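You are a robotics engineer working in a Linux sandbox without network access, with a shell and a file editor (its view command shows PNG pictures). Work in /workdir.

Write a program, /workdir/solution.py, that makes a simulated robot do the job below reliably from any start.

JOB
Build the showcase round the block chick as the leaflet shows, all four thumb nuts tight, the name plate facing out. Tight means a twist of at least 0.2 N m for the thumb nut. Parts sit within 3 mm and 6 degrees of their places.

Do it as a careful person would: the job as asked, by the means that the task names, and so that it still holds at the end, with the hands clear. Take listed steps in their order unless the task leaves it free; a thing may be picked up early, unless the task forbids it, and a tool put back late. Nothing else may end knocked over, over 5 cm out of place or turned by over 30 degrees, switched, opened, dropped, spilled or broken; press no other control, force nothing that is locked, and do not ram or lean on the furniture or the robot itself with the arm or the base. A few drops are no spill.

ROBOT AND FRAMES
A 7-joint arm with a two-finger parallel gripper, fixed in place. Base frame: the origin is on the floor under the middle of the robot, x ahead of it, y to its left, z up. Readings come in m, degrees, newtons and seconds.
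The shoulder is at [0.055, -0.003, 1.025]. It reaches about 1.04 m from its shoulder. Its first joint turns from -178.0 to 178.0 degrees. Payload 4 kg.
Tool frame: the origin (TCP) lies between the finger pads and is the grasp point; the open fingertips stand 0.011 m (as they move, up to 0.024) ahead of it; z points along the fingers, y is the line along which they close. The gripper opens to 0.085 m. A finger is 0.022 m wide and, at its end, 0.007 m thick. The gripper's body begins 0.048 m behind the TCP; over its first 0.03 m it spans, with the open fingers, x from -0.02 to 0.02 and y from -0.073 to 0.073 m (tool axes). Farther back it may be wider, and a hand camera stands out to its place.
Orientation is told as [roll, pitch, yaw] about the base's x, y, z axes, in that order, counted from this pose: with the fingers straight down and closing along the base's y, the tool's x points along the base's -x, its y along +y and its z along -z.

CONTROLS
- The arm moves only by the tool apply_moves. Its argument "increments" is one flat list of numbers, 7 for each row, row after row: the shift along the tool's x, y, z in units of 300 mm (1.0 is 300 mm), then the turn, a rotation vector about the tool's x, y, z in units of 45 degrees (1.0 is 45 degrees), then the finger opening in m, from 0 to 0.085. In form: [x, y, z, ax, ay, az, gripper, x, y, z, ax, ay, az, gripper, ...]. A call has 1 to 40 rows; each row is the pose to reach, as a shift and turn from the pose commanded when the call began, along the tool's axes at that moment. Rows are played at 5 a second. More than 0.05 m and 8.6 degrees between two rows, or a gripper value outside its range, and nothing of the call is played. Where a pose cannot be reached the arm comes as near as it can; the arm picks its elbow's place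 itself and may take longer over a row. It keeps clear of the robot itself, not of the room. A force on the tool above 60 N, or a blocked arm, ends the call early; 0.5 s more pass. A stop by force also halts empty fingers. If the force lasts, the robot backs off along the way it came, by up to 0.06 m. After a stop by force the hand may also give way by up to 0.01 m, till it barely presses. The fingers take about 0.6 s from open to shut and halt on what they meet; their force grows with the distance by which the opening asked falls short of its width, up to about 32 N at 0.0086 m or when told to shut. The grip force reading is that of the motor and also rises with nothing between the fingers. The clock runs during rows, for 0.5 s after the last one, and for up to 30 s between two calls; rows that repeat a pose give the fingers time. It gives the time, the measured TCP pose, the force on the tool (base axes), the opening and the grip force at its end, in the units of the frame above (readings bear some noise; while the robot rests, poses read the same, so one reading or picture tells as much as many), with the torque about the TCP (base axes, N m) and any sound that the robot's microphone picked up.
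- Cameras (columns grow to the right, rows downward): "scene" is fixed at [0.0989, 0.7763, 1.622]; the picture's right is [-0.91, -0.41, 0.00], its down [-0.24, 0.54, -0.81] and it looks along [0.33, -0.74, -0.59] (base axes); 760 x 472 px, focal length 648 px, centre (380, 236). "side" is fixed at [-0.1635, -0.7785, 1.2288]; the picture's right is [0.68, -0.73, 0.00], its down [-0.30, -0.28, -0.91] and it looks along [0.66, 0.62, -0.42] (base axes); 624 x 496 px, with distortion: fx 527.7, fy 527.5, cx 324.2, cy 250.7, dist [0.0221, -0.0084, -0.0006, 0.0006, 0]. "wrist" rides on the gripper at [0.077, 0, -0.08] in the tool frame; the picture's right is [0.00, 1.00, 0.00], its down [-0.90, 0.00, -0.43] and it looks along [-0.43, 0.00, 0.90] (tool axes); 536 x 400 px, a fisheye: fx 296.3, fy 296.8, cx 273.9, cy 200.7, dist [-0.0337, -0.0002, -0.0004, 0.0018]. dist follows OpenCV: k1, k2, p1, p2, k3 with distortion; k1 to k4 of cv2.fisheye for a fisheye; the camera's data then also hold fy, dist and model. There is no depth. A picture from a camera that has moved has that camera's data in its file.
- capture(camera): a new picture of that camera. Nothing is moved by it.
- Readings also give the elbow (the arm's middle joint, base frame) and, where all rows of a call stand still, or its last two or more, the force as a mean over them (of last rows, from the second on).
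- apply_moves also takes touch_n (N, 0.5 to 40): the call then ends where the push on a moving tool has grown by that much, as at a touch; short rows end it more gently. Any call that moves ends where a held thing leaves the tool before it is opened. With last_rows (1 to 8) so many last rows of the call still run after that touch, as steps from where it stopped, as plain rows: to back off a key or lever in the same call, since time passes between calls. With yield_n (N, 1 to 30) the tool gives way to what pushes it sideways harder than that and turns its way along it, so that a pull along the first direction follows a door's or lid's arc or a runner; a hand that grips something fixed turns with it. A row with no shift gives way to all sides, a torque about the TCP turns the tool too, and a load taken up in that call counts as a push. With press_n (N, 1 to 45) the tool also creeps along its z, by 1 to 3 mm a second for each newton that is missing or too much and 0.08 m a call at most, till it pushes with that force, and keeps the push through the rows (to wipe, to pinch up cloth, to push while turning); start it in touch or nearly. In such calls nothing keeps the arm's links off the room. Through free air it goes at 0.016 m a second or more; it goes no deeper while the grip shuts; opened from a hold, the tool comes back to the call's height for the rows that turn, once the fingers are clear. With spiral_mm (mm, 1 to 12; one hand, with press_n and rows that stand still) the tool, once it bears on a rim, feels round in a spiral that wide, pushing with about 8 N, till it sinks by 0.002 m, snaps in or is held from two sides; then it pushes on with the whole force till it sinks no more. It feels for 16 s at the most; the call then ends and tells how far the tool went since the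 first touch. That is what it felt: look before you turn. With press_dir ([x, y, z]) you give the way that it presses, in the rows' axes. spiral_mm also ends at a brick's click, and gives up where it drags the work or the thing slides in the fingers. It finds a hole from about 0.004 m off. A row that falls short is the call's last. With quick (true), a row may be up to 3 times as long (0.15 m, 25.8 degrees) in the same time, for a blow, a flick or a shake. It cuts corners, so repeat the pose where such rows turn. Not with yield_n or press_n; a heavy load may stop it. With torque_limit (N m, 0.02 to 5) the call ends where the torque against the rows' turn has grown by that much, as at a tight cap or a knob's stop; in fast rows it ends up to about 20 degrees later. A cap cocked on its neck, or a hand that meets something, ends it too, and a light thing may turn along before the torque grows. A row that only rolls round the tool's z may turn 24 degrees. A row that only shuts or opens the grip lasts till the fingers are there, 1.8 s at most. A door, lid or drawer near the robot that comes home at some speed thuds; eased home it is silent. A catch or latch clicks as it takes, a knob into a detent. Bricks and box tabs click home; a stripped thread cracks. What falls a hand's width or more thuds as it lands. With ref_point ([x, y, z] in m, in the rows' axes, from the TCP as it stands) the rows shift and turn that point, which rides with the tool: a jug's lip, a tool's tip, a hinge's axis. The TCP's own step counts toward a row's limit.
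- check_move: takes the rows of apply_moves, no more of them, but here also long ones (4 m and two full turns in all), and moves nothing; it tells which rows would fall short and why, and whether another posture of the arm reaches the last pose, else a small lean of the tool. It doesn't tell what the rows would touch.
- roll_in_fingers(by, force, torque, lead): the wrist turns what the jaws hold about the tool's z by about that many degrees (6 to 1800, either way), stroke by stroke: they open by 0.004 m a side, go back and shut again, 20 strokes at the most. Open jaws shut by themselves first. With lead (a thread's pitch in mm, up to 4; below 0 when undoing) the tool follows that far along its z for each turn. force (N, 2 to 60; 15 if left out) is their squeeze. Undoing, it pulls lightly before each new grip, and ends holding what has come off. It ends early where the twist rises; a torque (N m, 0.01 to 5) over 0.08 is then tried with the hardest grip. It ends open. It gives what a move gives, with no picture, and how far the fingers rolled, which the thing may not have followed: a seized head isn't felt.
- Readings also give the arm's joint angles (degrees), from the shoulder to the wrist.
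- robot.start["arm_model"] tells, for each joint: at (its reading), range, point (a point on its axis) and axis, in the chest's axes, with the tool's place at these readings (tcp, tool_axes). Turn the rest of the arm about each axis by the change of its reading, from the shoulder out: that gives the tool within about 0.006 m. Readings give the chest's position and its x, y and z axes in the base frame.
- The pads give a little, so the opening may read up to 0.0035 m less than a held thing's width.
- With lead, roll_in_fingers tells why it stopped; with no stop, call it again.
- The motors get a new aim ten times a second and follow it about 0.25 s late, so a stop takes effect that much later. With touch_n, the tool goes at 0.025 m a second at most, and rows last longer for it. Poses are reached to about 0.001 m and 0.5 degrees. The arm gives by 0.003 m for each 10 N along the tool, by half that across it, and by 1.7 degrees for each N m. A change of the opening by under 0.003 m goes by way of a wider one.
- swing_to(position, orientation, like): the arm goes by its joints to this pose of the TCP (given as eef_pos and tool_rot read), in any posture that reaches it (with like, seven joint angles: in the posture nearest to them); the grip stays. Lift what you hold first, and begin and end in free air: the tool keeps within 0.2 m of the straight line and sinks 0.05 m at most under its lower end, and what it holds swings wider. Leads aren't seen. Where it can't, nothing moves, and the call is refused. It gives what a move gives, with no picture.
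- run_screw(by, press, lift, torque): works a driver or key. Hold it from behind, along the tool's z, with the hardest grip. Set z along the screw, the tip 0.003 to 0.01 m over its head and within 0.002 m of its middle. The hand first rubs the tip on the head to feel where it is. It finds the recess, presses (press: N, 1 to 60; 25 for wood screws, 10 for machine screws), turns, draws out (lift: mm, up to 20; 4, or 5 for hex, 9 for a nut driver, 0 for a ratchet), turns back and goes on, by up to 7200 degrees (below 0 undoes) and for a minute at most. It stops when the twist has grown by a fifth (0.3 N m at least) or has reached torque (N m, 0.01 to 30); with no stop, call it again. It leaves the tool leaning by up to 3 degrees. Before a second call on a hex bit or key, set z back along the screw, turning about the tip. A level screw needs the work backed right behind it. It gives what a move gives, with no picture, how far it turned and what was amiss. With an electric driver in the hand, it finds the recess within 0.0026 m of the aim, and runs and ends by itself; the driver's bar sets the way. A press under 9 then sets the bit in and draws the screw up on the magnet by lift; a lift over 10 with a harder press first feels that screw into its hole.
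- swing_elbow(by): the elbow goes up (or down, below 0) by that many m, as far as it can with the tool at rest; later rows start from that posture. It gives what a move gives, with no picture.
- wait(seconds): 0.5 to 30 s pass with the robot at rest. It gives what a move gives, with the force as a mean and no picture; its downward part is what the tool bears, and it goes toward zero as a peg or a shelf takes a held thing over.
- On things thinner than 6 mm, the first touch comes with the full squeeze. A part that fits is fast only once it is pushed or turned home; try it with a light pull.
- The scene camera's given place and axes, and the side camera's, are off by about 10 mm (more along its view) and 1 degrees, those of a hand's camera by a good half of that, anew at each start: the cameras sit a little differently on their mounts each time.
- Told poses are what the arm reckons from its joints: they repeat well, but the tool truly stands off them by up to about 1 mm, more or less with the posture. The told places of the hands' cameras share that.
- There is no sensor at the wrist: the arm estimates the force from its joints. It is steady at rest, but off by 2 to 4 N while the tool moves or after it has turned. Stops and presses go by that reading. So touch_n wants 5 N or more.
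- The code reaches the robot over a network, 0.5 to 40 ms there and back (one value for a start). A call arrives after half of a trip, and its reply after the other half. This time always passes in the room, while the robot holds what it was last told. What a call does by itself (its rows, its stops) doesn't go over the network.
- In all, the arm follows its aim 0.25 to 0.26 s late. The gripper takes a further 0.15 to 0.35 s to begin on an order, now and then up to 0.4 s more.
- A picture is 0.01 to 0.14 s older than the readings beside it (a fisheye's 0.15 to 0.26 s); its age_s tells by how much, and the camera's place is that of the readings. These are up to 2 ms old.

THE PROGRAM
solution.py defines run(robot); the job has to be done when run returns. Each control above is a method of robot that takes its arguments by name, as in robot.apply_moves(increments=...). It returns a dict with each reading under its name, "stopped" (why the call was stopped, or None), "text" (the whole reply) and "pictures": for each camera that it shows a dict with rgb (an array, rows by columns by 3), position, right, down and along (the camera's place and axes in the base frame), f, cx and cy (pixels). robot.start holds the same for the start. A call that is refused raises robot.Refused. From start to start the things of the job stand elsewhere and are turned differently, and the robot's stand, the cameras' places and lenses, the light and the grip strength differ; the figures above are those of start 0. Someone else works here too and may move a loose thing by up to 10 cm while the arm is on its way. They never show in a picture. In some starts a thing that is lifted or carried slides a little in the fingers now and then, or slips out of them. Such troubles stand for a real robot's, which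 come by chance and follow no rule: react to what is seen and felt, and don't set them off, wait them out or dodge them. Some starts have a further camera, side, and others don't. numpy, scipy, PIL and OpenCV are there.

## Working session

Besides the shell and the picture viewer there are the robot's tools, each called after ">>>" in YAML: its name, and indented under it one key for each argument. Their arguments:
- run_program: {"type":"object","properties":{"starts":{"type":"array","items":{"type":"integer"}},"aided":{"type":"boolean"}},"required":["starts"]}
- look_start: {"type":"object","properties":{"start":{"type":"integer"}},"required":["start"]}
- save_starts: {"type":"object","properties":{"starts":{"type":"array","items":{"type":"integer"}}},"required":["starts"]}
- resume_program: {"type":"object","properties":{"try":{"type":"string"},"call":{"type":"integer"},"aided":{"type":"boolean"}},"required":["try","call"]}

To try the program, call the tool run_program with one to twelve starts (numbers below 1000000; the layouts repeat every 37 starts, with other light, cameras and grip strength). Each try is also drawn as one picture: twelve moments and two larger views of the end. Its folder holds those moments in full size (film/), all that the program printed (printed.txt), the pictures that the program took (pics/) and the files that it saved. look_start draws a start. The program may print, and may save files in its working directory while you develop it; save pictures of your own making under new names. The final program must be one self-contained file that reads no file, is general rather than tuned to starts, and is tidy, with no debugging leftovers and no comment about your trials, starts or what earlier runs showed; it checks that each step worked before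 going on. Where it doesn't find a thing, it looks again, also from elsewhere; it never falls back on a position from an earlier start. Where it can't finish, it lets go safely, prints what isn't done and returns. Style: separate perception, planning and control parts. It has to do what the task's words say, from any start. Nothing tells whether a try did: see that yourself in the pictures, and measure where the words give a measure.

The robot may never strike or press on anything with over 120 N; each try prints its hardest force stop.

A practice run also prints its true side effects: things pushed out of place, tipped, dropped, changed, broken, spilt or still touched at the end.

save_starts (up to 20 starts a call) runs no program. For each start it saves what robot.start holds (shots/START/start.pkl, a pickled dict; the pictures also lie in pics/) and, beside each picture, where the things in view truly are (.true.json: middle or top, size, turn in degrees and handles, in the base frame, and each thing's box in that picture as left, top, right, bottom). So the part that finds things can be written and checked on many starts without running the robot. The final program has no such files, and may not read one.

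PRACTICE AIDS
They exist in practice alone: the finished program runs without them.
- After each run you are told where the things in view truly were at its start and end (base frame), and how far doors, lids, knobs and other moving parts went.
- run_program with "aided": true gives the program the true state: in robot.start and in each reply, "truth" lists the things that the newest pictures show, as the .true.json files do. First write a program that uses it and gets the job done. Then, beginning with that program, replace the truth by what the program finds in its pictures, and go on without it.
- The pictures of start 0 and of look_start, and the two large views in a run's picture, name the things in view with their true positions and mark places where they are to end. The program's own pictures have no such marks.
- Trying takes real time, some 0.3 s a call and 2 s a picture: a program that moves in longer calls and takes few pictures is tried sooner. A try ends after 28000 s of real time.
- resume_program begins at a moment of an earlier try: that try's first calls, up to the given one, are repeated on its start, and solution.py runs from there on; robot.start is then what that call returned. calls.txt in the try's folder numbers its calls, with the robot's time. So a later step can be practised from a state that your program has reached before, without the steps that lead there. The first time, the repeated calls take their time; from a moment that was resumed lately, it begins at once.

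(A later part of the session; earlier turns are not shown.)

```bash
cd /workdir; cat src/10_geometry.py src/20_models.py
```

```text
"""Builds the showcase round the block chick.

Sections: geometry, models of the parts and the hand, perception, planning, control, and the job.
Poses are 4 x 4 matrices in the base frame, in metres; angles are in degrees.
"""
from contextlib import suppress
from functools import lru_cache
from itertools import chain

import cv2
import numpy as np
from scipy.ndimage import gaussian_filter
from scipy.spatial import cKDTree
from scipy.spatial.transform import Rotation

MM = 0.001
UP = np.array([0.0, 0.0, 1.0])
RANDOM = np.random.default_rng(0)


# ======================================================================== geometry

def pose(position=(0, 0, 0), axes=np.eye(3)):
    result = np.eye(4)
    result[:3, :3], result[:3, 3] = axes, position
    return result


def about(axis, angle):
    """The turn about the x, y or z axis, as a pose."""
    first, second = {"x": (1, 2), "y": (2, 0), "z": (0, 1)}[axis]
    cos, sin, result = np.cos(np.radians(angle)), np.sin(np.radians(angle)), np.eye(4)
    result[[first, first, second, second], [first, second, first, second]] = cos, -sin, sin, cos
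    return result


def inverse(frame):
    return pose(-frame[:3, :3].T @ frame[:3, 3], frame[:3, :3].T)


def carry(frame, points):
    return np.asarray(points, float) @ frame[:3, :3].T + frame[:3, 3]


def shifted(frame, by):
    return pose(frame[:3, 3] + by, frame[:3, :3])


def raised(frame, by):
    return shifted(frame, by * UP)


def backed(frame, by):
    return shifted(frame, -by * frame[:3, 2])


def yaw_of(frame):
    """The turn about the vertical, taken from the y axis, which a lean about that axis leaves alone."""
    return np.degrees(np.arctan2(-frame[0, 1], frame[1, 1]))


def tilt_of(frame):
    return np.degrees(np.arccos(np.clip(frame[2, 2], -1, 1)))


def upright(position, yaw=0.0):
    return pose(position) @ about("z", yaw)


def distance(first, second):
    return np.linalg.norm(first[:3, 3] - second[:3, 3])


def turn_between(first, second):
    """The rotation vector that takes the first pose to the second, in the axes of the first."""
    return Rotation.from_matrix(first[:3, :3].T @ second[:3, :3]).as_rotvec(degrees=True)


def blend(first, second, share):
    turn = Rotation.from_rotvec(share * turn_between(first, second), degrees=True).as_matrix()
    return pose(first[:3, 3] + share * (second[:3, 3] - first[:3, 3]), first[:3, :3] @ turn)


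def pivoted(frame, turn, point):
    """The pose, turned in its own axes about a point of its own frame."""
    return frame @ pose(point) @ turn @ pose(-np.asarray(point))


def wrap(angle):
    return (angle + 180) % 360 - 180


def ramp(value, zero, one):
    return np.clip((value - zero) / (one - zero), 0, 1)


# ======================================================================== models
# Figures are in mm. A part's frame has its origin in the middle of its underside; its front is -y.
# A solid is a row (x0, x1, y0, y1, z0, z1, round). An edge sample is a row of its point, the normals
# of its two faces, the colour mix that falls across it, and whether it also shows from above as a crease.

BRIGHT = np.array([0.33, 0.33, 0.33, 0.0])  # weights of red, green, blue and yellowness
WARM = np.array([0.7, 0.0, -0.7, 0.0])
RED = np.array([0.8, -0.4, -0.4, 0.0])
GOLD = np.array([0.0, 0.0, 0.0, 1.0])
MINT = np.array([-0.2, 0.8, -0.2, 0.0])
GREEN = np.array([-0.6, 1.0, -0.3, 0.0])
ANY = np.zeros(4)

ROD_PLACES = [(68, 68), (-68, 68), (-68, -68), (68, -68)]
ROD_TOP = 134
SLOT_Y = -96


def box(x0, x1, y0, y1, z0, z1):
    return [x0, x1, y0, y1, z0, z1, 0]


def slab(half_x, half_y, z0, z1, y=0):
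    return box(-half_x, half_x, y - half_y, y + half_y, z0, z1)


def disc(radius, z0, z1, x=0, y=0):
    return [x - radius, x + radius, y - radius, y + radius, z0, z1, 1]


def samples(points, first, second, mix, crease=False):
    columns = np.broadcast_arrays(np.asarray(points, float) * MM, first, second)
    return np.hstack([*columns, np.tile([*mix, crease], (len(points), 1))])


def circle(radius, x=0, y=0, count=32):
    """An outline, as points and outward normals."""
    angles = np.arange(count) * 2 * np.pi / count
    normals = np.stack([np.cos(angles), np.sin(angles)], 1)
    return normals * radius + (x, y), normals


def polygon(corners, step):
    points, normals = [], []
    for start, end in zip(np.array(corners, float), np.roll(corners, -1, 0)):
        length = np.linalg.norm(end - start)
        count = max(1, int(length / step))
        points += [start + (end - start) * (k + 1) / (count + 1) for k in range(count)]
        normals += [np.array([end[1] - start[1], start[0] - end[0]]) / length] * count
    return np.array(points), np.array(normals)


def rectangle(solid, step):
    x0, x1, y0, y1 = solid[:4]
    return polygon([(x0, y0), (x1, y0), (x1, y1), (x0, y1)], step)


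def sides(xs, ys, axis):
    """Two opposite sides of a rectangle, which face along the axis."""
    points = np.array([(x, y) for x in xs for y in ys])
    return points, np.sign(points) * axis


def fourfold(corners, step):
    turns = ([[1, 0], [0, 1]], [[0, 1], [-1, 0]], [[-1, 0], [0, -1]], [[0, -1], [1, 0]])
    return polygon(np.vstack([np.array(corners) @ turn for turn in turns]), step)


def edge(outline, height, mix, face=1, crease=False, hole=False):
    """The samples of an outline at a height, as the edge of a face that looks up (1) or down (-1)."""
    points, normals = (np.pad(values, ((0, 0), (0, 1))) for values in outline)
    return samples(points + height * UP, face * UP, -normals if hole else normals, mix, crease)


def prism(outline, bottom, top, mix, hole=False):
    return np.vstack([edge(outline, top, mix, hole=hole), edge(outline, bottom, mix, face=-1, hole=hole)])


def uprights(solid, step, mix, crease=False):
    heights = np.arange(solid[4] + step / 2, solid[5], step)
    return np.vstack([samples([(x, y, z) for z in heights], [sx, 0, 0], [0, sy, 0], mix, crease)
                      for x, sx in zip(solid[0:2], (-1, 1)) for y, sy in zip(solid[2:4], (-1, 1))])


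def block(solid, step, mix):
    return np.vstack([prism(rectangle(solid, step), solid[4], solid[5], mix), uprights(solid, step, mix)])


def skin(solid, step=4):
    """Points on the top and the sides of a solid."""
    x0, x1, y0, y1, z0, z1, is_round = solid
    axes = [np.linspace(a, b, 2 + int((b - a) / step)) for a, b in ((x0, x1), (y0, y1), (z0, z1))]
    points = np.stack(np.meshgrid(*axes), -1).reshape(-1, 3)
    points = points[np.isin(points[:, 0], (x0, x1)) | np.isin(points[:, 1], (y0, y1)) | (points[:, 2] == z1)]
    if is_round:
        middle = np.array([x0 + x1, y0 + y1]) / 2
        offset = points[:, :2] - middle
        points[:, :2] = middle + offset * (np.abs(offset).max(1) / (np.hypot(*offset.T) + 1e-9))[:, None]
    return points * MM


def corners_of(boxes):
    return np.stack([boxes[:, (x, y, z)] for x in (0, 1) for y in (2, 3) for z in (4, 5)], 1)


def within(half_x, half_y, y=0):
    return lambda u, v: (abs(u) < half_x) & (abs(v - y) < half_y)


def border(inner_x, inner_y, width):
    return lambda u, v: within(inner_x + width, inner_y + width)(u, v) & ~within(inner_x, inner_y)(u, v)


def annulus(inner, outer):
    return lambda u, v: (np.hypot(u, v) >= inner) & (np.hypot(u, v) < outer)


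class Shape:
    """What a thing is like: its solids, its edges, and the pattern of colours by which it is found.

    pattern: rows (colour, height, weight, region). repeat: the turn after which it looks the same (0 if round).
    held_edges: those that show in the hand, if they differ. agreement: the least share of its edges that a true find has.
    fallen_edges: those that show however it lies. patches: its colour then, and how many pixels wide that is at most.
    marks: a colour and the points of its surface that have it; they tell its front from its other sides.
    """

    def __init__(self, name, solids, edges=(), pattern=(), repeat=360, held_edges=(), fallen_edges=(), agreement=0.55,
                 patches=None, marks=None, one_colour=False, clear=False):
        self.name, self.pattern, self.repeat, self.agreement = name, pattern, repeat, agreement
        self.patches, self.marks, self.one_colour, self.clear = patches, marks, one_colour, clear
        self.solids = np.array(solids, float) * ([MM] * 6 + [1])
        self.edges = np.vstack([np.zeros((0, 14)), *edges])
        self.held_edges, self.fallen_edges = (np.vstack(edges) if edges else self.edges for edges in (held_edges, fallen_edges))
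        self.skin = np.vstack([skin(solid) for solid in solids])
        self.corners = corners_of(self.solids).reshape(-1, 3)
        self.height = self.solids[:, 5].max()
        self.radius = np.hypot(self.skin[:, 0], self.skin[:, 1]).max()


TRAY_HALF = (390, 156)
MAT_OVER_TABLE = 9
TRAY = Shape(
    "tray",
    [slab(394, 2, -9, 7, y) for y in (-158, 158)] + [box(x - 2, x + 2, -160, 160, -9, 7) for x in (-392, 392)],
    [prism(rectangle(slab(*TRAY_HALF, 0, 0), 14), 0, 6, WARM, hole=True)],
    [("blue", 0, 1, border(360, 126, 28)), ("blue", 0, -1, border(394, 160, 28))], repeat=180, agreement=0.4)

SLOT_SOLID = slab(40.5, 7.7, 18, 26, SLOT_Y)
SLOT = Shape(
    "slot", [SLOT_SOLID],
    [edge(rectangle(SLOT_SOLID, 7), 26, BRIGHT, crease=True),
     edge(rectangle(slab(37, 3.2, 0, 0, SLOT_Y), 7), 26, BRIGHT, crease=True, hole=True)])

BASE = Shape(
    "base",
    [box(-88, 88, -108, 88, 0, 18), slab(79, 56.6, 18, 21), slab(56.6, 79, 18, 21), SLOT_SOLID, disc(4, 21, 41)]
    + [disc(2.5, 18, ROD_TOP, x, y) for x, y in ROD_PLACES],
    [prism(rectangle(box(-88, 88, -108, 88, 0, 0), 8), 0, 18, WARM),
     prism(fourfold([(56.6, -79), (56.6, -56.6), (79, -56.6)], 7), 18, 21, -WARM), SLOT.edges]
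    + [edge(circle(2.5, x, y, 12), ROD_TOP, BRIGHT) for x, y in ROD_PLACES],
    [("dark", 20, 0.6, lambda u, v: within(76, 76)(u, v) & (np.hypot(u, v) > 50) & (np.minimum(abs(u), abs(v)) < 55)),
     ("brown", 20, 0.4, lambda u, v: within(86, 12, -94)(u, v) & (abs(u) > 44)),
     ("dark", 20, -0.5, border(82, 82, 16))])

BEARING = Shape(
    "bearing", [disc(21, 0, 10)],
    [edge(circle(21, count=48), 10, BRIGHT, crease=True), edge(circle(5.1, count=16), 10, BRIGHT, crease=True, hole=True)],
    [("white", 10, 1, annulus(7, 19)), ("white", 10, -1, annulus(24, 30))], repeat=0)

TURNTABLE = Shape(
    "turntable", [disc(48, 0, 6), disc(22.6, 6, 18), disc(3, 18, 27)],
    [prism(circle(48, count=72), 0, 6, RED), edge(circle(3, count=12), 27, -RED)],
    [("red", 5, 1, annulus(24, 46)), ("red", 5, -1, annulus(52, 62))], repeat=0)

CHICK_YELLOW = [slab(12.8, 12.8, 30, 54), slab(12.4, 20.6, 5, 30), slab(20.4, 12.5, 5, 30), slab(4.5, 4.5, 14, 29, 24)]
CHICK_BEAK = slab(4, 4, 34, 43, -16)
CHICK = Shape(
    "chick", CHICK_YELLOW + [CHICK_BEAK, box(-12, 12, -20, 4, 0, 5)],
    [block(solid, 3, GOLD) for solid in CHICK_YELLOW] + [block(CHICK_BEAK, 2, RED)],
    [("gold", 20, 0.5, within(16, 16)), ("gold", 50, 0.5, within(11, 11)), ("gold", 20, -0.3, annulus(36, 44)),
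     ("red", 38, 0.3, within(4, 4, -16))], agreement=0.5, one_colour=True,
    marks=("red", [(0, -16.5, 43.5), (0, -20.5, 38.5)]))

ROD_TIP = Shape("rod tip", [disc(2.5, -10, 0)], [edge(circle(2.5, count=32), 0, BRIGHT)], repeat=0)

POST_TOP = [edge(fourfold([(3.7, -10.2), (10.2, -10.2), (10.2, -3.7), (5.8, -3.7), (5.8, 3.7)], 2), 100, BRIGHT, crease=True),
            edge(rectangle(slab(3.2, 3.2, 0, 0), 2.5), 100, BRIGHT, crease=True, hole=True)]
POST_RAILS = [np.vstack(rows) for rows in zip(sides((-9, -6, 6, 9), (-11, 11), (0, 1)), sides((-11, 11), (-9, -6, 6, 9), (1, 0)))]
POST = Shape(
    "post", [slab(11, 11, 0, 100)], POST_TOP,
    [("white", 100, 1, lambda u, v: within(11, 11)(u, v) & (np.minimum(abs(u), abs(v)) > 3)),
     ("white", 100, -1, border(14, 14, 6)), ("blue", 0, 0.4, border(14, 14, 6))], repeat=90,
    held_edges=[*POST_TOP, uprights(slab(11, 11, 0, 60), 6, ANY),
                edge(fourfold([(4, -11), (11, -11), (11, -4)], 1.4), 0, ANY, face=-1)],
    fallen_edges=[uprights(slab(11, 11, 0, 100), 9, ANY, crease=True),
                  *(edge(POST_RAILS, height, ANY, face, crease=True) for height, face in ((0, -1), (100, 1)))],
    patches=("white", 45))

PANE_SIDES = sides(np.linspace(-57, 57, 16), (-2.2, 2.2), (0, 1))
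PANE_ENDS = sides((-61.5, 61.5), np.linspace(-0.6, 0.6, 10), (1, 0))
PANE = Shape(
    "pane", [slab(61.5, 2, 0, 95)], [edge(PANE_SIDES, 95, MINT, crease=True), prism(PANE_ENDS, 0, 95, MINT)],
    [("mint", 95, 1, within(60, 2.1)), ("mint", 95, -1, border(63, 5, 5)), ("blue", 0, 0.4, border(63, 10, 15))],
    repeat=180, clear=True,
    held_edges=[prism(PANE_SIDES, 0, 95, ANY), edge(PANE_ENDS, 95, ANY, crease=True), edge(PANE_ENDS, 0, MINT, face=-1),
                uprights(slab(61.5, 2.2, 0, 80), 10, MINT)],
    fallen_edges=[*(prism(PANE_SIDES, z, z + 1, GREEN) for z in (-0.5, 94.5)),
                  *(uprights(box(x, x + 1, -2.2, 2.2, 0, 95), 8, GREEN) for x in (-62, 61))],
    patches=("green", 11))
PANE_RIM = Shape("rim", [slab(64, 4.5, z - 3, z + 3) for z in (0, 95)] + [box(x - 3, x + 3, -4.5, 4.5, 0, 95) for x in (-61, 61)])

LID = Shape(
    "lid", [slab(82, 82, 0, 8.5), disc(13.5, 8.5, 24), disc(16, 24, 32)],
    [prism(rectangle(slab(82, 82, 0, 0), 8), 0, 8.5, WARM), edge(rectangle(slab(54, 54, 0, 0), 8), 8.5, WARM, crease=True, hole=True),
     edge(circle(16), 32, GOLD)],
    [("brown", 8, 1, border(57, 57, 23)), ("brown", 8, -0.5, border(38, 38, 13)), ("brown", 8, -0.5, border(85, 85, 10))],
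    repeat=90)

NUT = Shape(
    "nut", [disc(13.2, 0, 11), disc(8, 11, 14)],
    [edge(circle(13.8, count=56), 11.5, GOLD), edge(circle(12, count=24), 0, GOLD, face=-1)],
    [("gold", 4, 1, annulus(0, 11)), ("gold", 4, -1, annulus(19, 24))], repeat=0, agreement=0.45,
    held_edges=[edge(circle(14.4, count=56), 11.5, GOLD), edge(circle(13.3, count=56), 4.5, ANY, face=-1)])

PLATE_EDGES = [edge(rectangle(slab(36, 2.3, 0, 0), 3), 27.5, GOLD), uprights(slab(36, 2.3, 8, 28), 2, GOLD)]
PLATE = Shape(
    "name plate", [slab(36, 2, 0, 28)], PLATE_EDGES,
    [("gold", 25, 1, within(35, 2.1)), ("gold", 25, -1, lambda u, v: within(42, 17)(u, v) & (abs(v) > 11))], repeat=180,
    held_edges=[*PLATE_EDGES, edge(rectangle(slab(34, 2.3, 0, 0), 3), 0, GOLD, face=-1)])

HOLDERS = {POST: Shape("stud", [disc(3, 0, 16)]), PANE: Shape("rack", [slab(43, 6.5, 0, 15)], clear=True),
           PLATE: Shape("rack", [slab(26, 6, 0, 6)], clear=True)}

WIDEST = 0.085
FINGER_HALF_WIDTH = 0.011
CAMERA_PLACE = np.array([0.077, 0.0, -0.08])
CAMERA_AXIS = np.array([-0.43, 0.0, 0.903])


def tip_lead(opening):
    """How far the fingertips stand ahead of the TCP."""
    return np.interp(opening, [0, 0.027, 0.042, 0.06, 0.085], [0.024, 0.0234, 0.0218, 0.0185, 0.011])


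@lru_cache
def hand_boxes(opening, shut_to):
    """The hand's half on the side of +y as it shuts, in the tool frame; the first four boxes are the finger."""
    inner, pad, tip, root = shut_to / 2 / MM, opening / 2 / MM, tip_lead(shut_to) / MM, tip_lead(opening) / MM
    return np.array([
        (-11, 11, inner, pad + 8, root - 18, tip), (-11, 11, inner, pad + 13, root - 38, tip - 18),
        (-14, 14, inner + 2, pad + 31, root - 58, tip - 38), (-20, 20, inner + 2, max(pad + 31, 64), -98, min(tip - 56, -40)),
        (-20, 20, 0, 45, -330, -48), (-38, 38, 0, 42, -330, -98), (-54, 0, 0, 24, -330, -80), (60, 104, 0, 22, -330, -78),
        (0, 60, 0, 22, -330, -98), (-42, 92, 0, 46, -330, -133)]) * MM


@lru_cache
def hand_corners(opening, shut_to):
    corners = corners_of(hand_boxes(opening, shut_to))
    return np.hstack([corners, corners * (1, -1, 1)])
```

```bash
cd /workdir; cat src/40_planning.py
```

```text
# ======================================================================== planning

SHOULDER = np.array([0.06, 0.0, 1.0248])
UPPER_ARM, FOREARM, WRIST_TO_TCP = 0.4208, 0.3145, 0.3095
NEAREST, FARTHEST = 0.255, 0.729  # the wrist's distance from the shoulder
DOWN = about("y", 180)
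STAND_OFF = 0.06
HEADROOM = 0.015
LEAFLET_FOOT, LEAFLET_SLOPE = 0.185, 60  # the space behind the tray in which the leaflet may stand
LEANS = (0, 10, -10, 20, -20, 30, -30, 40, -40)
ALL_ROUND, SQUARE = range(0, 360, 15), range(0, 360, 90)
STEEPEST = 76  # the most that the hand tilts
NOTHING = np.zeros((0, 3))
PAD = np.array([(x, 0, z) for x in range(-10, 11, 2) for z in range(-35, 0, 2)]) * MM  # a point for each 4 square mm, from the tip


def tool_pose(position, heading, lean=0):
    """The hand points down, with its camera opposite to the heading; it leans away from the camera's side."""
    return upright(position, heading) @ DOWN @ about("y", lean)


def wrist_of(tool):
    return backed(tool, WRIST_TO_TCP)[:3, 3] - SHOULDER


def azimuth_of(tool):
    x, y, _ = wrist_of(tool)
    return np.degrees(np.arctan2(y, x))


def roll_of(tool):
    """About the angle that the last joint has at this pose."""
    return wrap(yaw_of(tool) - azimuth_of(tool) + 180)


def pointing(tool):
    """The way that the fingers point, in axes of the forearm with the elbow up: x runs along it, z is over it."""
    wrist = wrist_of(tool)
    span = np.linalg.norm(wrist)
    dip = np.arccos((span ** 2 + FOREARM ** 2 - UPPER_ARM ** 2) / (2 * span * FOREARM)) - np.arcsin(wrist[2] / span)
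    return tool[:3, 2] @ (about("z", azimuth_of(tool)) @ about("y", np.degrees(dip)))[:3, :3]


def in_reach(tool):
    return NEAREST < np.linalg.norm(wrist_of(tool)) < FARTHEST and pointing(tool)[0] > np.cos(np.radians(114))


def reaching(tool, pivot):
    """The pose, tilted about a point of the tool frame as far as it takes to bring a far wrist into reach."""
    tilted = tool
    for _ in range(6):
        excess = np.linalg.norm(wrist_of(tilted)) - FARTHEST
        if excess < 0:
            break
        frame = upright(carry(tool, pivot), azimuth_of(tilted))
        tilted = frame @ about("y", -min(2.5, np.degrees((excess + 0.3 * MM) / WRIST_TO_TCP))) @ inverse(frame) @ tilted
    return tilted


def stand_off(tool):
    return reaching(backed(tool, STAND_OFF), np.zeros(3))


def viewpoint(target, heading, lean, height):
    """A pose in reach from which the camera looks at the target, or as near to it as can be."""
    for pull in np.arange(0, 0.4, 0.01):
        tool = tool_pose(target, heading, lean)
        sight = tool[:3, :3] @ CAMERA_AXIS
        tool = shifted(tool, sight * height / sight[2] - tool[:3, :3] @ CAMERA_PLACE)
        outward = (target - SHOULDER) * (1, 1, 0) / np.linalg.norm((target - SHOULDER)[:2])
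        tool = shifted(tool, pull * outward * (1 if wrist_of(tool) @ outward < 0.45 else -1))
        excess = roll_of(tool) - np.clip(roll_of(tool), -155, 155)
        if in_reach(tool) and wrist_of(tool) @ outward > NEAREST and abs(excess) < 5:
            break
        heading -= excess
    return tool


def steps(start, goal, length=0.045, angle=8.0):
    count = int(np.ceil(max(distance(start, goal) / length, np.linalg.norm(turn_between(start, goal)) / angle, 1e-6)))
    return [blend(start, goal, (k + 1) / count) for k in range(count)]


def swung(frame, angle, centre):
    """The pose turned about the vertical through a point."""
    return upright(centre, angle) @ shifted(frame, -centre)


class Grip:
    """How a shape may be held: the width between the pads, and the choices, the best first, of the fingertips' height
    over its underside, the hand's heading, its lean about the closing line, and its offset sideways (mm, degrees)."""

    def __init__(self, shape, width, tips, headings, leans=LEANS, offsets=(0,)):
        self.shape, self.width, self.headings = shape, width * MM, headings
        self.released = min(WIDEST, self.width + 12 * MM)
        self.styles = sorted(
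            ((1 if shape in (PANE, PLATE) else 8) * rank + 0.04 * abs(lean) + 0.15 * abs(offset) + 0.15 * (18 - play),
             min(WIDEST, self.width + play * MM), height * MM, lean, offset * MM)
            for rank, height in enumerate(tips) for lean in leans for offset in offsets for play in (18, 9))

    def grasp(self, heading, tips, lean, offset):
        """The tool's pose in the part's frame."""
        depth = np.clip((self.shape.height - tips) / 2, 8 * MM, 18 * MM)
        height = tips + FINGER_HALF_WIDTH * abs(np.sin(np.radians(lean))) + depth * np.cos(np.radians(lean))
        return backed(about("z", heading) @ tool_pose((offset, 0, height), 0, lean), tip_lead(self.width) - depth)


GRIPS = {grip.shape: grip for grip in (
    Grip(BASE, 8, [25], SQUARE, (0,)),
    Grip(BEARING, 41, [2.5, 8.2], ALL_ROUND, offsets=(0, 5, -5)),
    Grip(TURNTABLE, 45.5, [8.2], ALL_ROUND, LEANS[:7]),
    Grip(CHICK, 24.5, [35.5], (90, 270)),
    Grip(POST, 22, [66], SQUARE),
    Grip(PANE, 4, [67, 52], (0, 180), LEANS[:5]),
    Grip(LID, 33, [15], SQUARE, (0, 10, 20)),
    Grip(NUT, 26.4, [3, 8.2], ALL_ROUND, offsets=(0, 4, -4, 7, -7)),
    Grip(PLATE, 72, [11, 17], (90,), range(0, -31, -5), (0, -4, -7)))}


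class Seat:
    """A part's place on the base (mm, degrees), how far over it the part begins to enter, and the things that guide it."""

    def __init__(self, place, depth, guides=(), yaw=0):
        self.local, self.depth = upright(np.array(place) * MM, yaw), depth * MM
        self.guides = [(shape, pose(np.array(at) * MM)) for shape, at in guides]


ROD_TIPS = [(ROD_TIP, (x, y, ROD_TOP)) for x, y in ROD_PLACES]
POSTS = [(POST, (x, y, 18)) for x, y in ROD_PLACES]
LEAFLET = [
    (BEARING, [Seat((0, 0, 21.5), 19.5)]),
    (TURNTABLE, [Seat((0, 0, 32), 9.5)]),
    (CHICK, [Seat((0, 0, 50), 8.5, [(TURNTABLE, (0, 0, 32))])]),
    (POST, [Seat(POSTS[k][1], 116, [ROD_TIPS[k]]) for k in range(4)]),
    (PANE, [Seat((*np.add(ROD_PLACES[k], ROD_PLACES[k - 1]) / 2, 22), 96, [POSTS[k], POSTS[k - 1]], 90 * (k + 1)) for k in range(4)]),
    (LID, [Seat((0, 0, 118), 16, ROD_TIPS)]),
    (NUT, [Seat((*ROD_PLACES[k], 132), 1.7, [ROD_TIPS[k]]) for k in range(4)]),
    (PLATE, [Seat((0, SLOT_Y, 18), 8, [(SLOT, (0, 0, 0))])])]


class Room:
    """Where the hand can be among the given things."""

    def __init__(self, scene, things):
        self.scene = scene
        self.points = np.vstack([carry(thing.pose, thing.shape.skin) for thing in things if not thing.held])
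        self.ceiling = max(self.points[:, 2].max(), scene.tray.position[2] + ROD_TOP * MM) + HEADROOM
        self.costs, self.patches = {}, {}

    def over(self, tool, load=NOTHING):
        """The pose, raised till the hand and its load (points in the tool frame) pass over everything."""
        lowest = carry(tool, np.vstack([hand_corners(0, 0).reshape(-1, 3), load]))[:, 2].min()
        return reaching(raised(tool, max(0, self.ceiling - lowest)), foot_of(load))

    def near(self, position):
        cell = tuple(np.round(position[:2] / 0.04))
        if cell not in self.patches:
            self.patches[cell] = self.points[np.linalg.norm(self.points[:, :2] - np.multiply(cell, 0.04), axis=1) < 0.21]
        return self.patches[cell]

    def crowding(self, tool, opening, width):
        """0 with ample room round the hand; infinite where it would touch something."""
        corners = carry(tool, hand_corners(opening, width))
        heights = (corners[..., 2] - self.scene.ground(corners)).min(1)
        if heights.min() < MM:
            return np.inf
        points = self.near(backed(tool, 0.1)[:3, 3])
        points = carry(inverse(tool), points[points[:, 2] > corners[..., 2].min() - MM])
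        points[:, 1] = abs(points[:, 1])
        points = points[(abs(points[:, 0] - 0.025) < 0.095) & (points[:, 1] < 0.09) & (points[:, 2] < 0.031)]
        gaps = []
        for bounds in hand_boxes(opening, width):
            gaps.append(np.sqrt(np.sum((points - np.clip(points, bounds[::2], bounds[1::2])) ** 2, 1).min(initial=1)))
            if gaps[-1] < (MM if len(gaps) <= 2 else 2 * MM):
                return np.inf
        fingers, body = min(gaps[:2]), min(*gaps[2:], *heights[2:])
        _, behind, height = carry(inverse(self.scene.tray.pose), corners[3:].reshape(-1, 3)).T
        intrusion = np.max(behind - LEAFLET_FOOT - height / np.tan(np.radians(LEAFLET_SLOPE)))
        return 4 * (ramp(fingers, 7 * MM, MM) ** 2 + ramp(body, 16 * MM, 2 * MM) ** 2 + (max(0, intrusion + 0.01) / 0.03) ** 2)

    def cost(self, tool, opening, width, load, rise=0.025):
        """The cost of taking or leaving a load at this pose, which it has to move straight to from a height of rise."""
        key = (np.round(tool, 5) + 0.0).tobytes(), opening
        if key not in self.costs:
            cost = self.crowding(tool, opening, width) if in_reach(tool) else np.inf
            if cost < np.inf:
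                entry = reaching(raised(tool, rise), foot_of(load))
                cost += 1.5 * np.linalg.norm(turn_between(tool, entry)) + ramp(abs(roll_of(tool)), 145, 180)
                cost += 2 * ramp(pointing(tool)[2], -0.2, 0.1)  # the wrist may flip where it is straight
                cost += 0 if all(map(in_reach, (entry, stand_off(tool), self.over(tool, load)))) else np.inf
            self.costs[key] = cost
        return self.costs[key]

    def route(self, start, roll, goal, load):
        """Rows up from the start, across over everything, and down to the goal; roll is the last joint's angle."""
        if np.linalg.norm(goal[:2, 3] - start[:2, 3]) < 5 * MM and np.linalg.norm(turn_between(start, goal)) < 5:
            return steps(start, goal, 0.02)
        first, last = self.over(start, load), self.over(goal, load)
        turn = roll_of(goal) - roll + wrap(azimuth_of(goal) - azimuth_of(start))
        turn += wrap(yaw_of(goal) - yaw_of(start) - turn)
        unturned = swung(last, -turn, last[:3, 3])
        angle = np.hypot(turn, np.linalg.norm(turn_between(first, unturned)))
        count = int(max(distance(first, last) / 0.044, angle / 8)) + 1
        across = [blend(first, unturned, (k + 1) / count) for k in range(count)]
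        across = [self.over(swung(tool, turn * (k + 1) / count, tool[:3, 3]), load) for k, tool in enumerate(across)]
        up = steps(start, first) + [first] if distance(start, first) > MM else []
        return up + across + ([last] + steps(last, goal) if distance(last, goal) > MM else [])

    def free_spots(self, part, yaw=0, length=0):
        """Three places on the mat where the part has room all round; a long one is to stretch that far along the yaw."""
        u, v = np.meshgrid(*(np.arange(-half + 45, half - 44, 15) * MM for half in TRAY_HALF))
        spots = carry(self.scene.tray.pose, np.stack([u.ravel(), v.ravel(), 0 * u.ravel()], 1))
        line = np.linspace(-0.5, 0.5, 9)[:, None] * length * about("z", yaw)[:2, 0]
        room = cKDTree(self.points[:, :2]).query(spots[:, None, :2] + line)[0].min(1)
        room -= part.shape.solids[0, 3] if length else part.shape.radius
        worth = np.minimum(room, 0.05) - 0.05 * np.linalg.norm(spots - part.position, axis=1)
        chosen, apart = [], 0.07 if part.shape in (POST, PANE) else 0
        for k in np.argsort(-worth):
            if len(chosen) < 3 and room[k] > 0.01 and all(np.linalg.norm(spots[k] - spot) > apart for spot in chosen):
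                chosen += [spots[k]] * bool(in_reach(tool_pose(spots[k] + 0.03 * UP, 0)))
        return chosen


def load_of(shape, grasp):
    """The corners of a held shape, in the tool frame."""
    return carry(inverse(grasp), shape.corners)


def foot_of(load):
    """The middle of the load's farthest end, in the tool frame."""
    return load[load[:, 2] > load[:, 2].mean()].mean(0) if len(load) else np.zeros(3)


def footing(scene, part):
    """The pose by which a part is grasped: a flat round one is taken as lying on the ground, square to the tray."""
    if part.shape in (NUT, BEARING):
        return upright([*part.middle[:2], scene.ground(part.middle)], yaw_of(scene.tray.pose))
    return part.pose


def turns_of(shape):
    """The turns about its upright axis that leave a part the same."""
    return [about("z", angle) for angle in range(0, 360, 360 if shape is PLATE else shape.repeat or 15)]


def tilt_price(tool):
    tilt = tilt_of(tool @ DOWN)
    return 0.02 * tilt + 4 * ramp(tilt, 40, STEEPEST) ** 2 if tilt <= STEEPEST else np.inf


def best_placing(room, grip, grasp, targets, roll):
    """Of the targets, rows (pose, rise), the cheapest to leave the part at: its cost, its number and the turn."""
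    load, best = load_of(grip.shape, grasp), (np.inf, None, None)
    for number, (place, rise) in enumerate(targets):
        for turn in turns_of(grip.shape):
            tool = place @ turn @ grasp
            cost = tilt_price(tool) + abs(roll_of(tool) - roll) / 300
            if cost < best[0]:
                cost += room.cost(tool, grip.released, grip.width, load, rise)
            if grip.shape is NUT and rise:
                cost += abs(roll_of(tool) - 140) / 100
            if grip.shape is PLATE and rise:
                cost += max(room.crowding(raised(tool, beside_lid), grip.width, grip.width) for beside_lid in (0.07, 0.08))
            if cost < best[0]:
                best = cost, number, turn
    return best


def best_grasp(room, part, targets, roll, plain=False):
    """The cheapest way to take the part to one of the targets: its cost, the grasp and the opening."""
    grip, place, best = GRIPS[part.shape], footing(room.scene, part), (np.inf, None, None)
    for price, opening, tips, lean, offset in grip.styles:
        if price >= best[0] or (plain and (lean or tips > grip.styles[0][2])):
            continue
        options, unturned = [], grip.grasp(0, tips, lean, offset)
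        for heading in grip.headings:
            grasp = about("z", heading) @ unturned
            cost = room.cost(place @ grasp, opening, grip.width, load_of(part.shape, grasp))
            if cost < best[0]:
                roll_there = roll_of(place @ grasp)
                cost += price + abs(roll_there - roll) / 300 + tilt_price(place @ grasp)
                options.append((cost, roll_there, grasp))
        for cost, roll_there, grasp in sorted(options, key=lambda option: option[0])[:3]:
            if cost < best[0]:
                cost += best_placing(room, grip, grasp, targets, roll_there)[0]
                best = min(best, (cost, grasp, opening), key=lambda option: option[0])
    return best


def pinch(grip, figures, steepest):
    """A way to take a fallen part, from five figures between -1 and 1: where round its outline the fingers cross it,
    their lean, how far askew to its faces they come, how deep they go, and how wide they open.

    Gives the price, the tool's pose in the part's frame before and after the part has come round to the pads, and the opening.
    """
    shape, half, lead = grip.shape, grip.shape.solids[0, 1], tip_lead(grip.width)
    along, lean, askew = figures[:3] * (half + 0.05, steepest, 60 * shape.clear)
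    depth, play = np.interp(figures[3], (-1, 0, 1), (0.006, 0.014, 0.034)), np.interp(figures[4], (-1, 0, 1), (0.005, 0.013, 0.03))
    crossing = tool_pose((np.clip(along, -half, half), 0, shape.height - max(0, abs(along) - half)), 0, lean)
    slant = np.radians(askew)
    before = crossing @ about("x", askew) @ pose((0, depth * np.tan(slant) / 2, depth - lead))
    after = backed(crossing, lead - depth * (1 + 1 / np.cos(slant)) / 2)
    pad = carry(backed(after, -lead), PAD)
    bearing = np.sum((abs(pad[:, 0]) < half) & (pad[:, 2] < shape.height))
    price = 7 * ramp(bearing, 110, 25) ** 2 + 0.1 * abs(askew) if bearing > 25 else np.inf
    return price, before, after, grip.width / np.cos(slant) + depth * abs(np.tan(slant)) + play


def best_pinch(scene, part, targets, steepest):
    """The cheapest way found to take a fallen part to one of the targets, with a lean of at most steepest; None if there is none.

    Gives the pose that the part is taken to have, the grasps before and after it has come round, and the opening.
    """
    grip, room, itself, everything = GRIPS[part.shape], Room(scene, scene.without(part)), Room(scene, [part]), Room(scene, scene.things)
    places = [(price, end @ turn) for turn in turns_of(part.shape)
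              for price, end in ((0, part.pose), (3, pivoted(part.pose, about("x", 180), part.shape.height / 2 * UP)))]

    def costs(price, place, figures):
        more, before, after, opening = pinch(grip, figures, steepest)
        tool = place @ before
        yield price + more + tilt_price(tool) + 4 * ramp(abs(roll_of(tool)), 110, 170)
        yield sum(6 for tried in part.pinches if distance(tool, tried) < 0.025 and tool[:3, 2] @ tried[:3, 2] > 0.95)
        yield itself.crowding(tool, opening, opening)
        yield room.cost(tool, opening, grip.width, load_of(part.shape, before))
        yield from (0.3 * everything.crowding(raised(stand_off(tool), rise), opening, opening) for rise in (0, 0.03, 0.06))
        yield best_placing(room, grip, after, targets, roll_of(tool))[0]

    best = []
    for trial in range(16000):
        if best and trial > 12000:
            _, k, figures = best[RANDOM.integers(len(best))]
            figures = np.clip(figures + RANDOM.normal(size=5) * 0.2 * RANDOM.random(), -1, 1)
        else:
            k, figures = RANDOM.integers(len(places)), RANDOM.uniform(-1, 1, 5)
        total, bound = 0, best[-1][0] if len(best) == 8 else np.inf
        if all((total := total + cost) < bound for cost in costs(*places[k], figures)):
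            best = sorted([*best, (total, k, figures)], key=lambda option: option[0])[:8]
    return (places[best[0][1]][1], *pinch(grip, best[0][2], steepest)[1:]) if best else None


def spot_targets(room, part):
    """Free places at which a part can stand."""
    yaws = yaw_of(room.scene.tray.pose) + np.arange(0, part.shape.repeat or 1, 45)
    length = 2 * part.shape.radius * (part.shape is PANE)
    return [(upright(spot, yaw), 0) for yaw in yaws for spot in room.free_spots(part, yaw, length)]


def lying_targets(room, post):
    """Free places at which a post can lie along the tray."""
    yaw, lying = yaw_of(room.scene.tray.pose), pose((0, 0, POST.solids[0, 1]))
    return [(upright(spot, yaw) @ lying @ about("y", side) @ pose(-POST.height / 2 * UP), 0)
            for spot in room.free_spots(post, yaw, POST.height) for side in (90, -90)]


def way_to_top(place, start, goal):
    """Tool poses by which slack fingers get from one grasp of a standing pane to another: first up, then along its top."""
    lead = tip_lead(GRIPS[PANE].width)
    first, last = (inverse(place) @ backed(tool, -lead) for tool in (start, goal))
    corner = pose((np.clip(first[0, 3], -0.04, 0.04), 0, last[2, 3]), first[:3, :3])
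    return [backed(place @ tips, lead) for tips in steps(first, corner, 0.012) + steps(corner, last, 0.012, 6)]


def finished_case(base):
    return [Part(BASE, base)] + [Part(shape, base @ seat.local) for shape, seats in LEAFLET[3:7] for seat in seats]


def gap_to_base(base, thing):
    """How far a thing stays from the outline of the base at this pose."""
    points, outline = carry(inverse(base) @ thing.pose, thing.shape.skin)[:, :2], BASE.solids[0]
    return np.min(np.max(np.maximum(outline[0:4:2] - points, points - outline[1:4:2]), 1))


def best_base_place(scene):
    """Where to slide the base, by 4 cm at most, so that all rods are in reach and the hand can get at the name plate.

    Gives the pose and the small parts that lie in the way.
    """
    base, plate, options = scene.base, scene.all(PLATE)[0], []
    gaps = {thing: gap_to_base(base.pose, thing) for thing in scene.without(base)}
    gaps = {thing: min(gap - MM, 14 * MM) for thing, gap in gaps.items() if gap < 0.06}
    for length, angle in [(0, 0)] + [(length, angle) for length in (20, 29, 38) for angle in range(0, 360, 20)]:
        place = shifted(base.pose, carry(about("z", yaw_of(scene.tray.pose) + angle), [length * MM, 0, 0]))
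        in_the_way = [thing for thing, gap in gaps.items() if gap_to_base(place, thing) < gap]
        if all(thing.shape in (NUT, BEARING, CHICK) for thing in in_the_way):
            span = max(np.linalg.norm(wrist_of(tool_pose(carry(place, np.array([x, y, 165]) * MM), 0))) for x, y in ROD_PLACES)
            cost = 1.5 * len(in_the_way) + (0.5 + length / 60) * (length > 0) + (max(0, span - 0.69) / 0.016) ** 2
            options.append((cost, place, in_the_way))
    slot, best = dict(LEAFLET)[PLATE][0], (np.inf, base.pose, [])
    for cost, place, in_the_way in sorted(options, key=lambda option: option[0]):
        if cost + 3.3 < best[0]:
            room = Room(scene, [scene.tray, *scene.holders, *finished_case(place)])
            cost += min(50, best_grasp(room, plate, [(place @ slot.local, slot.depth)], 0)[0])
            best = min(best, (cost, place, in_the_way), key=lambda option: option[0])
    return best[1:]
```

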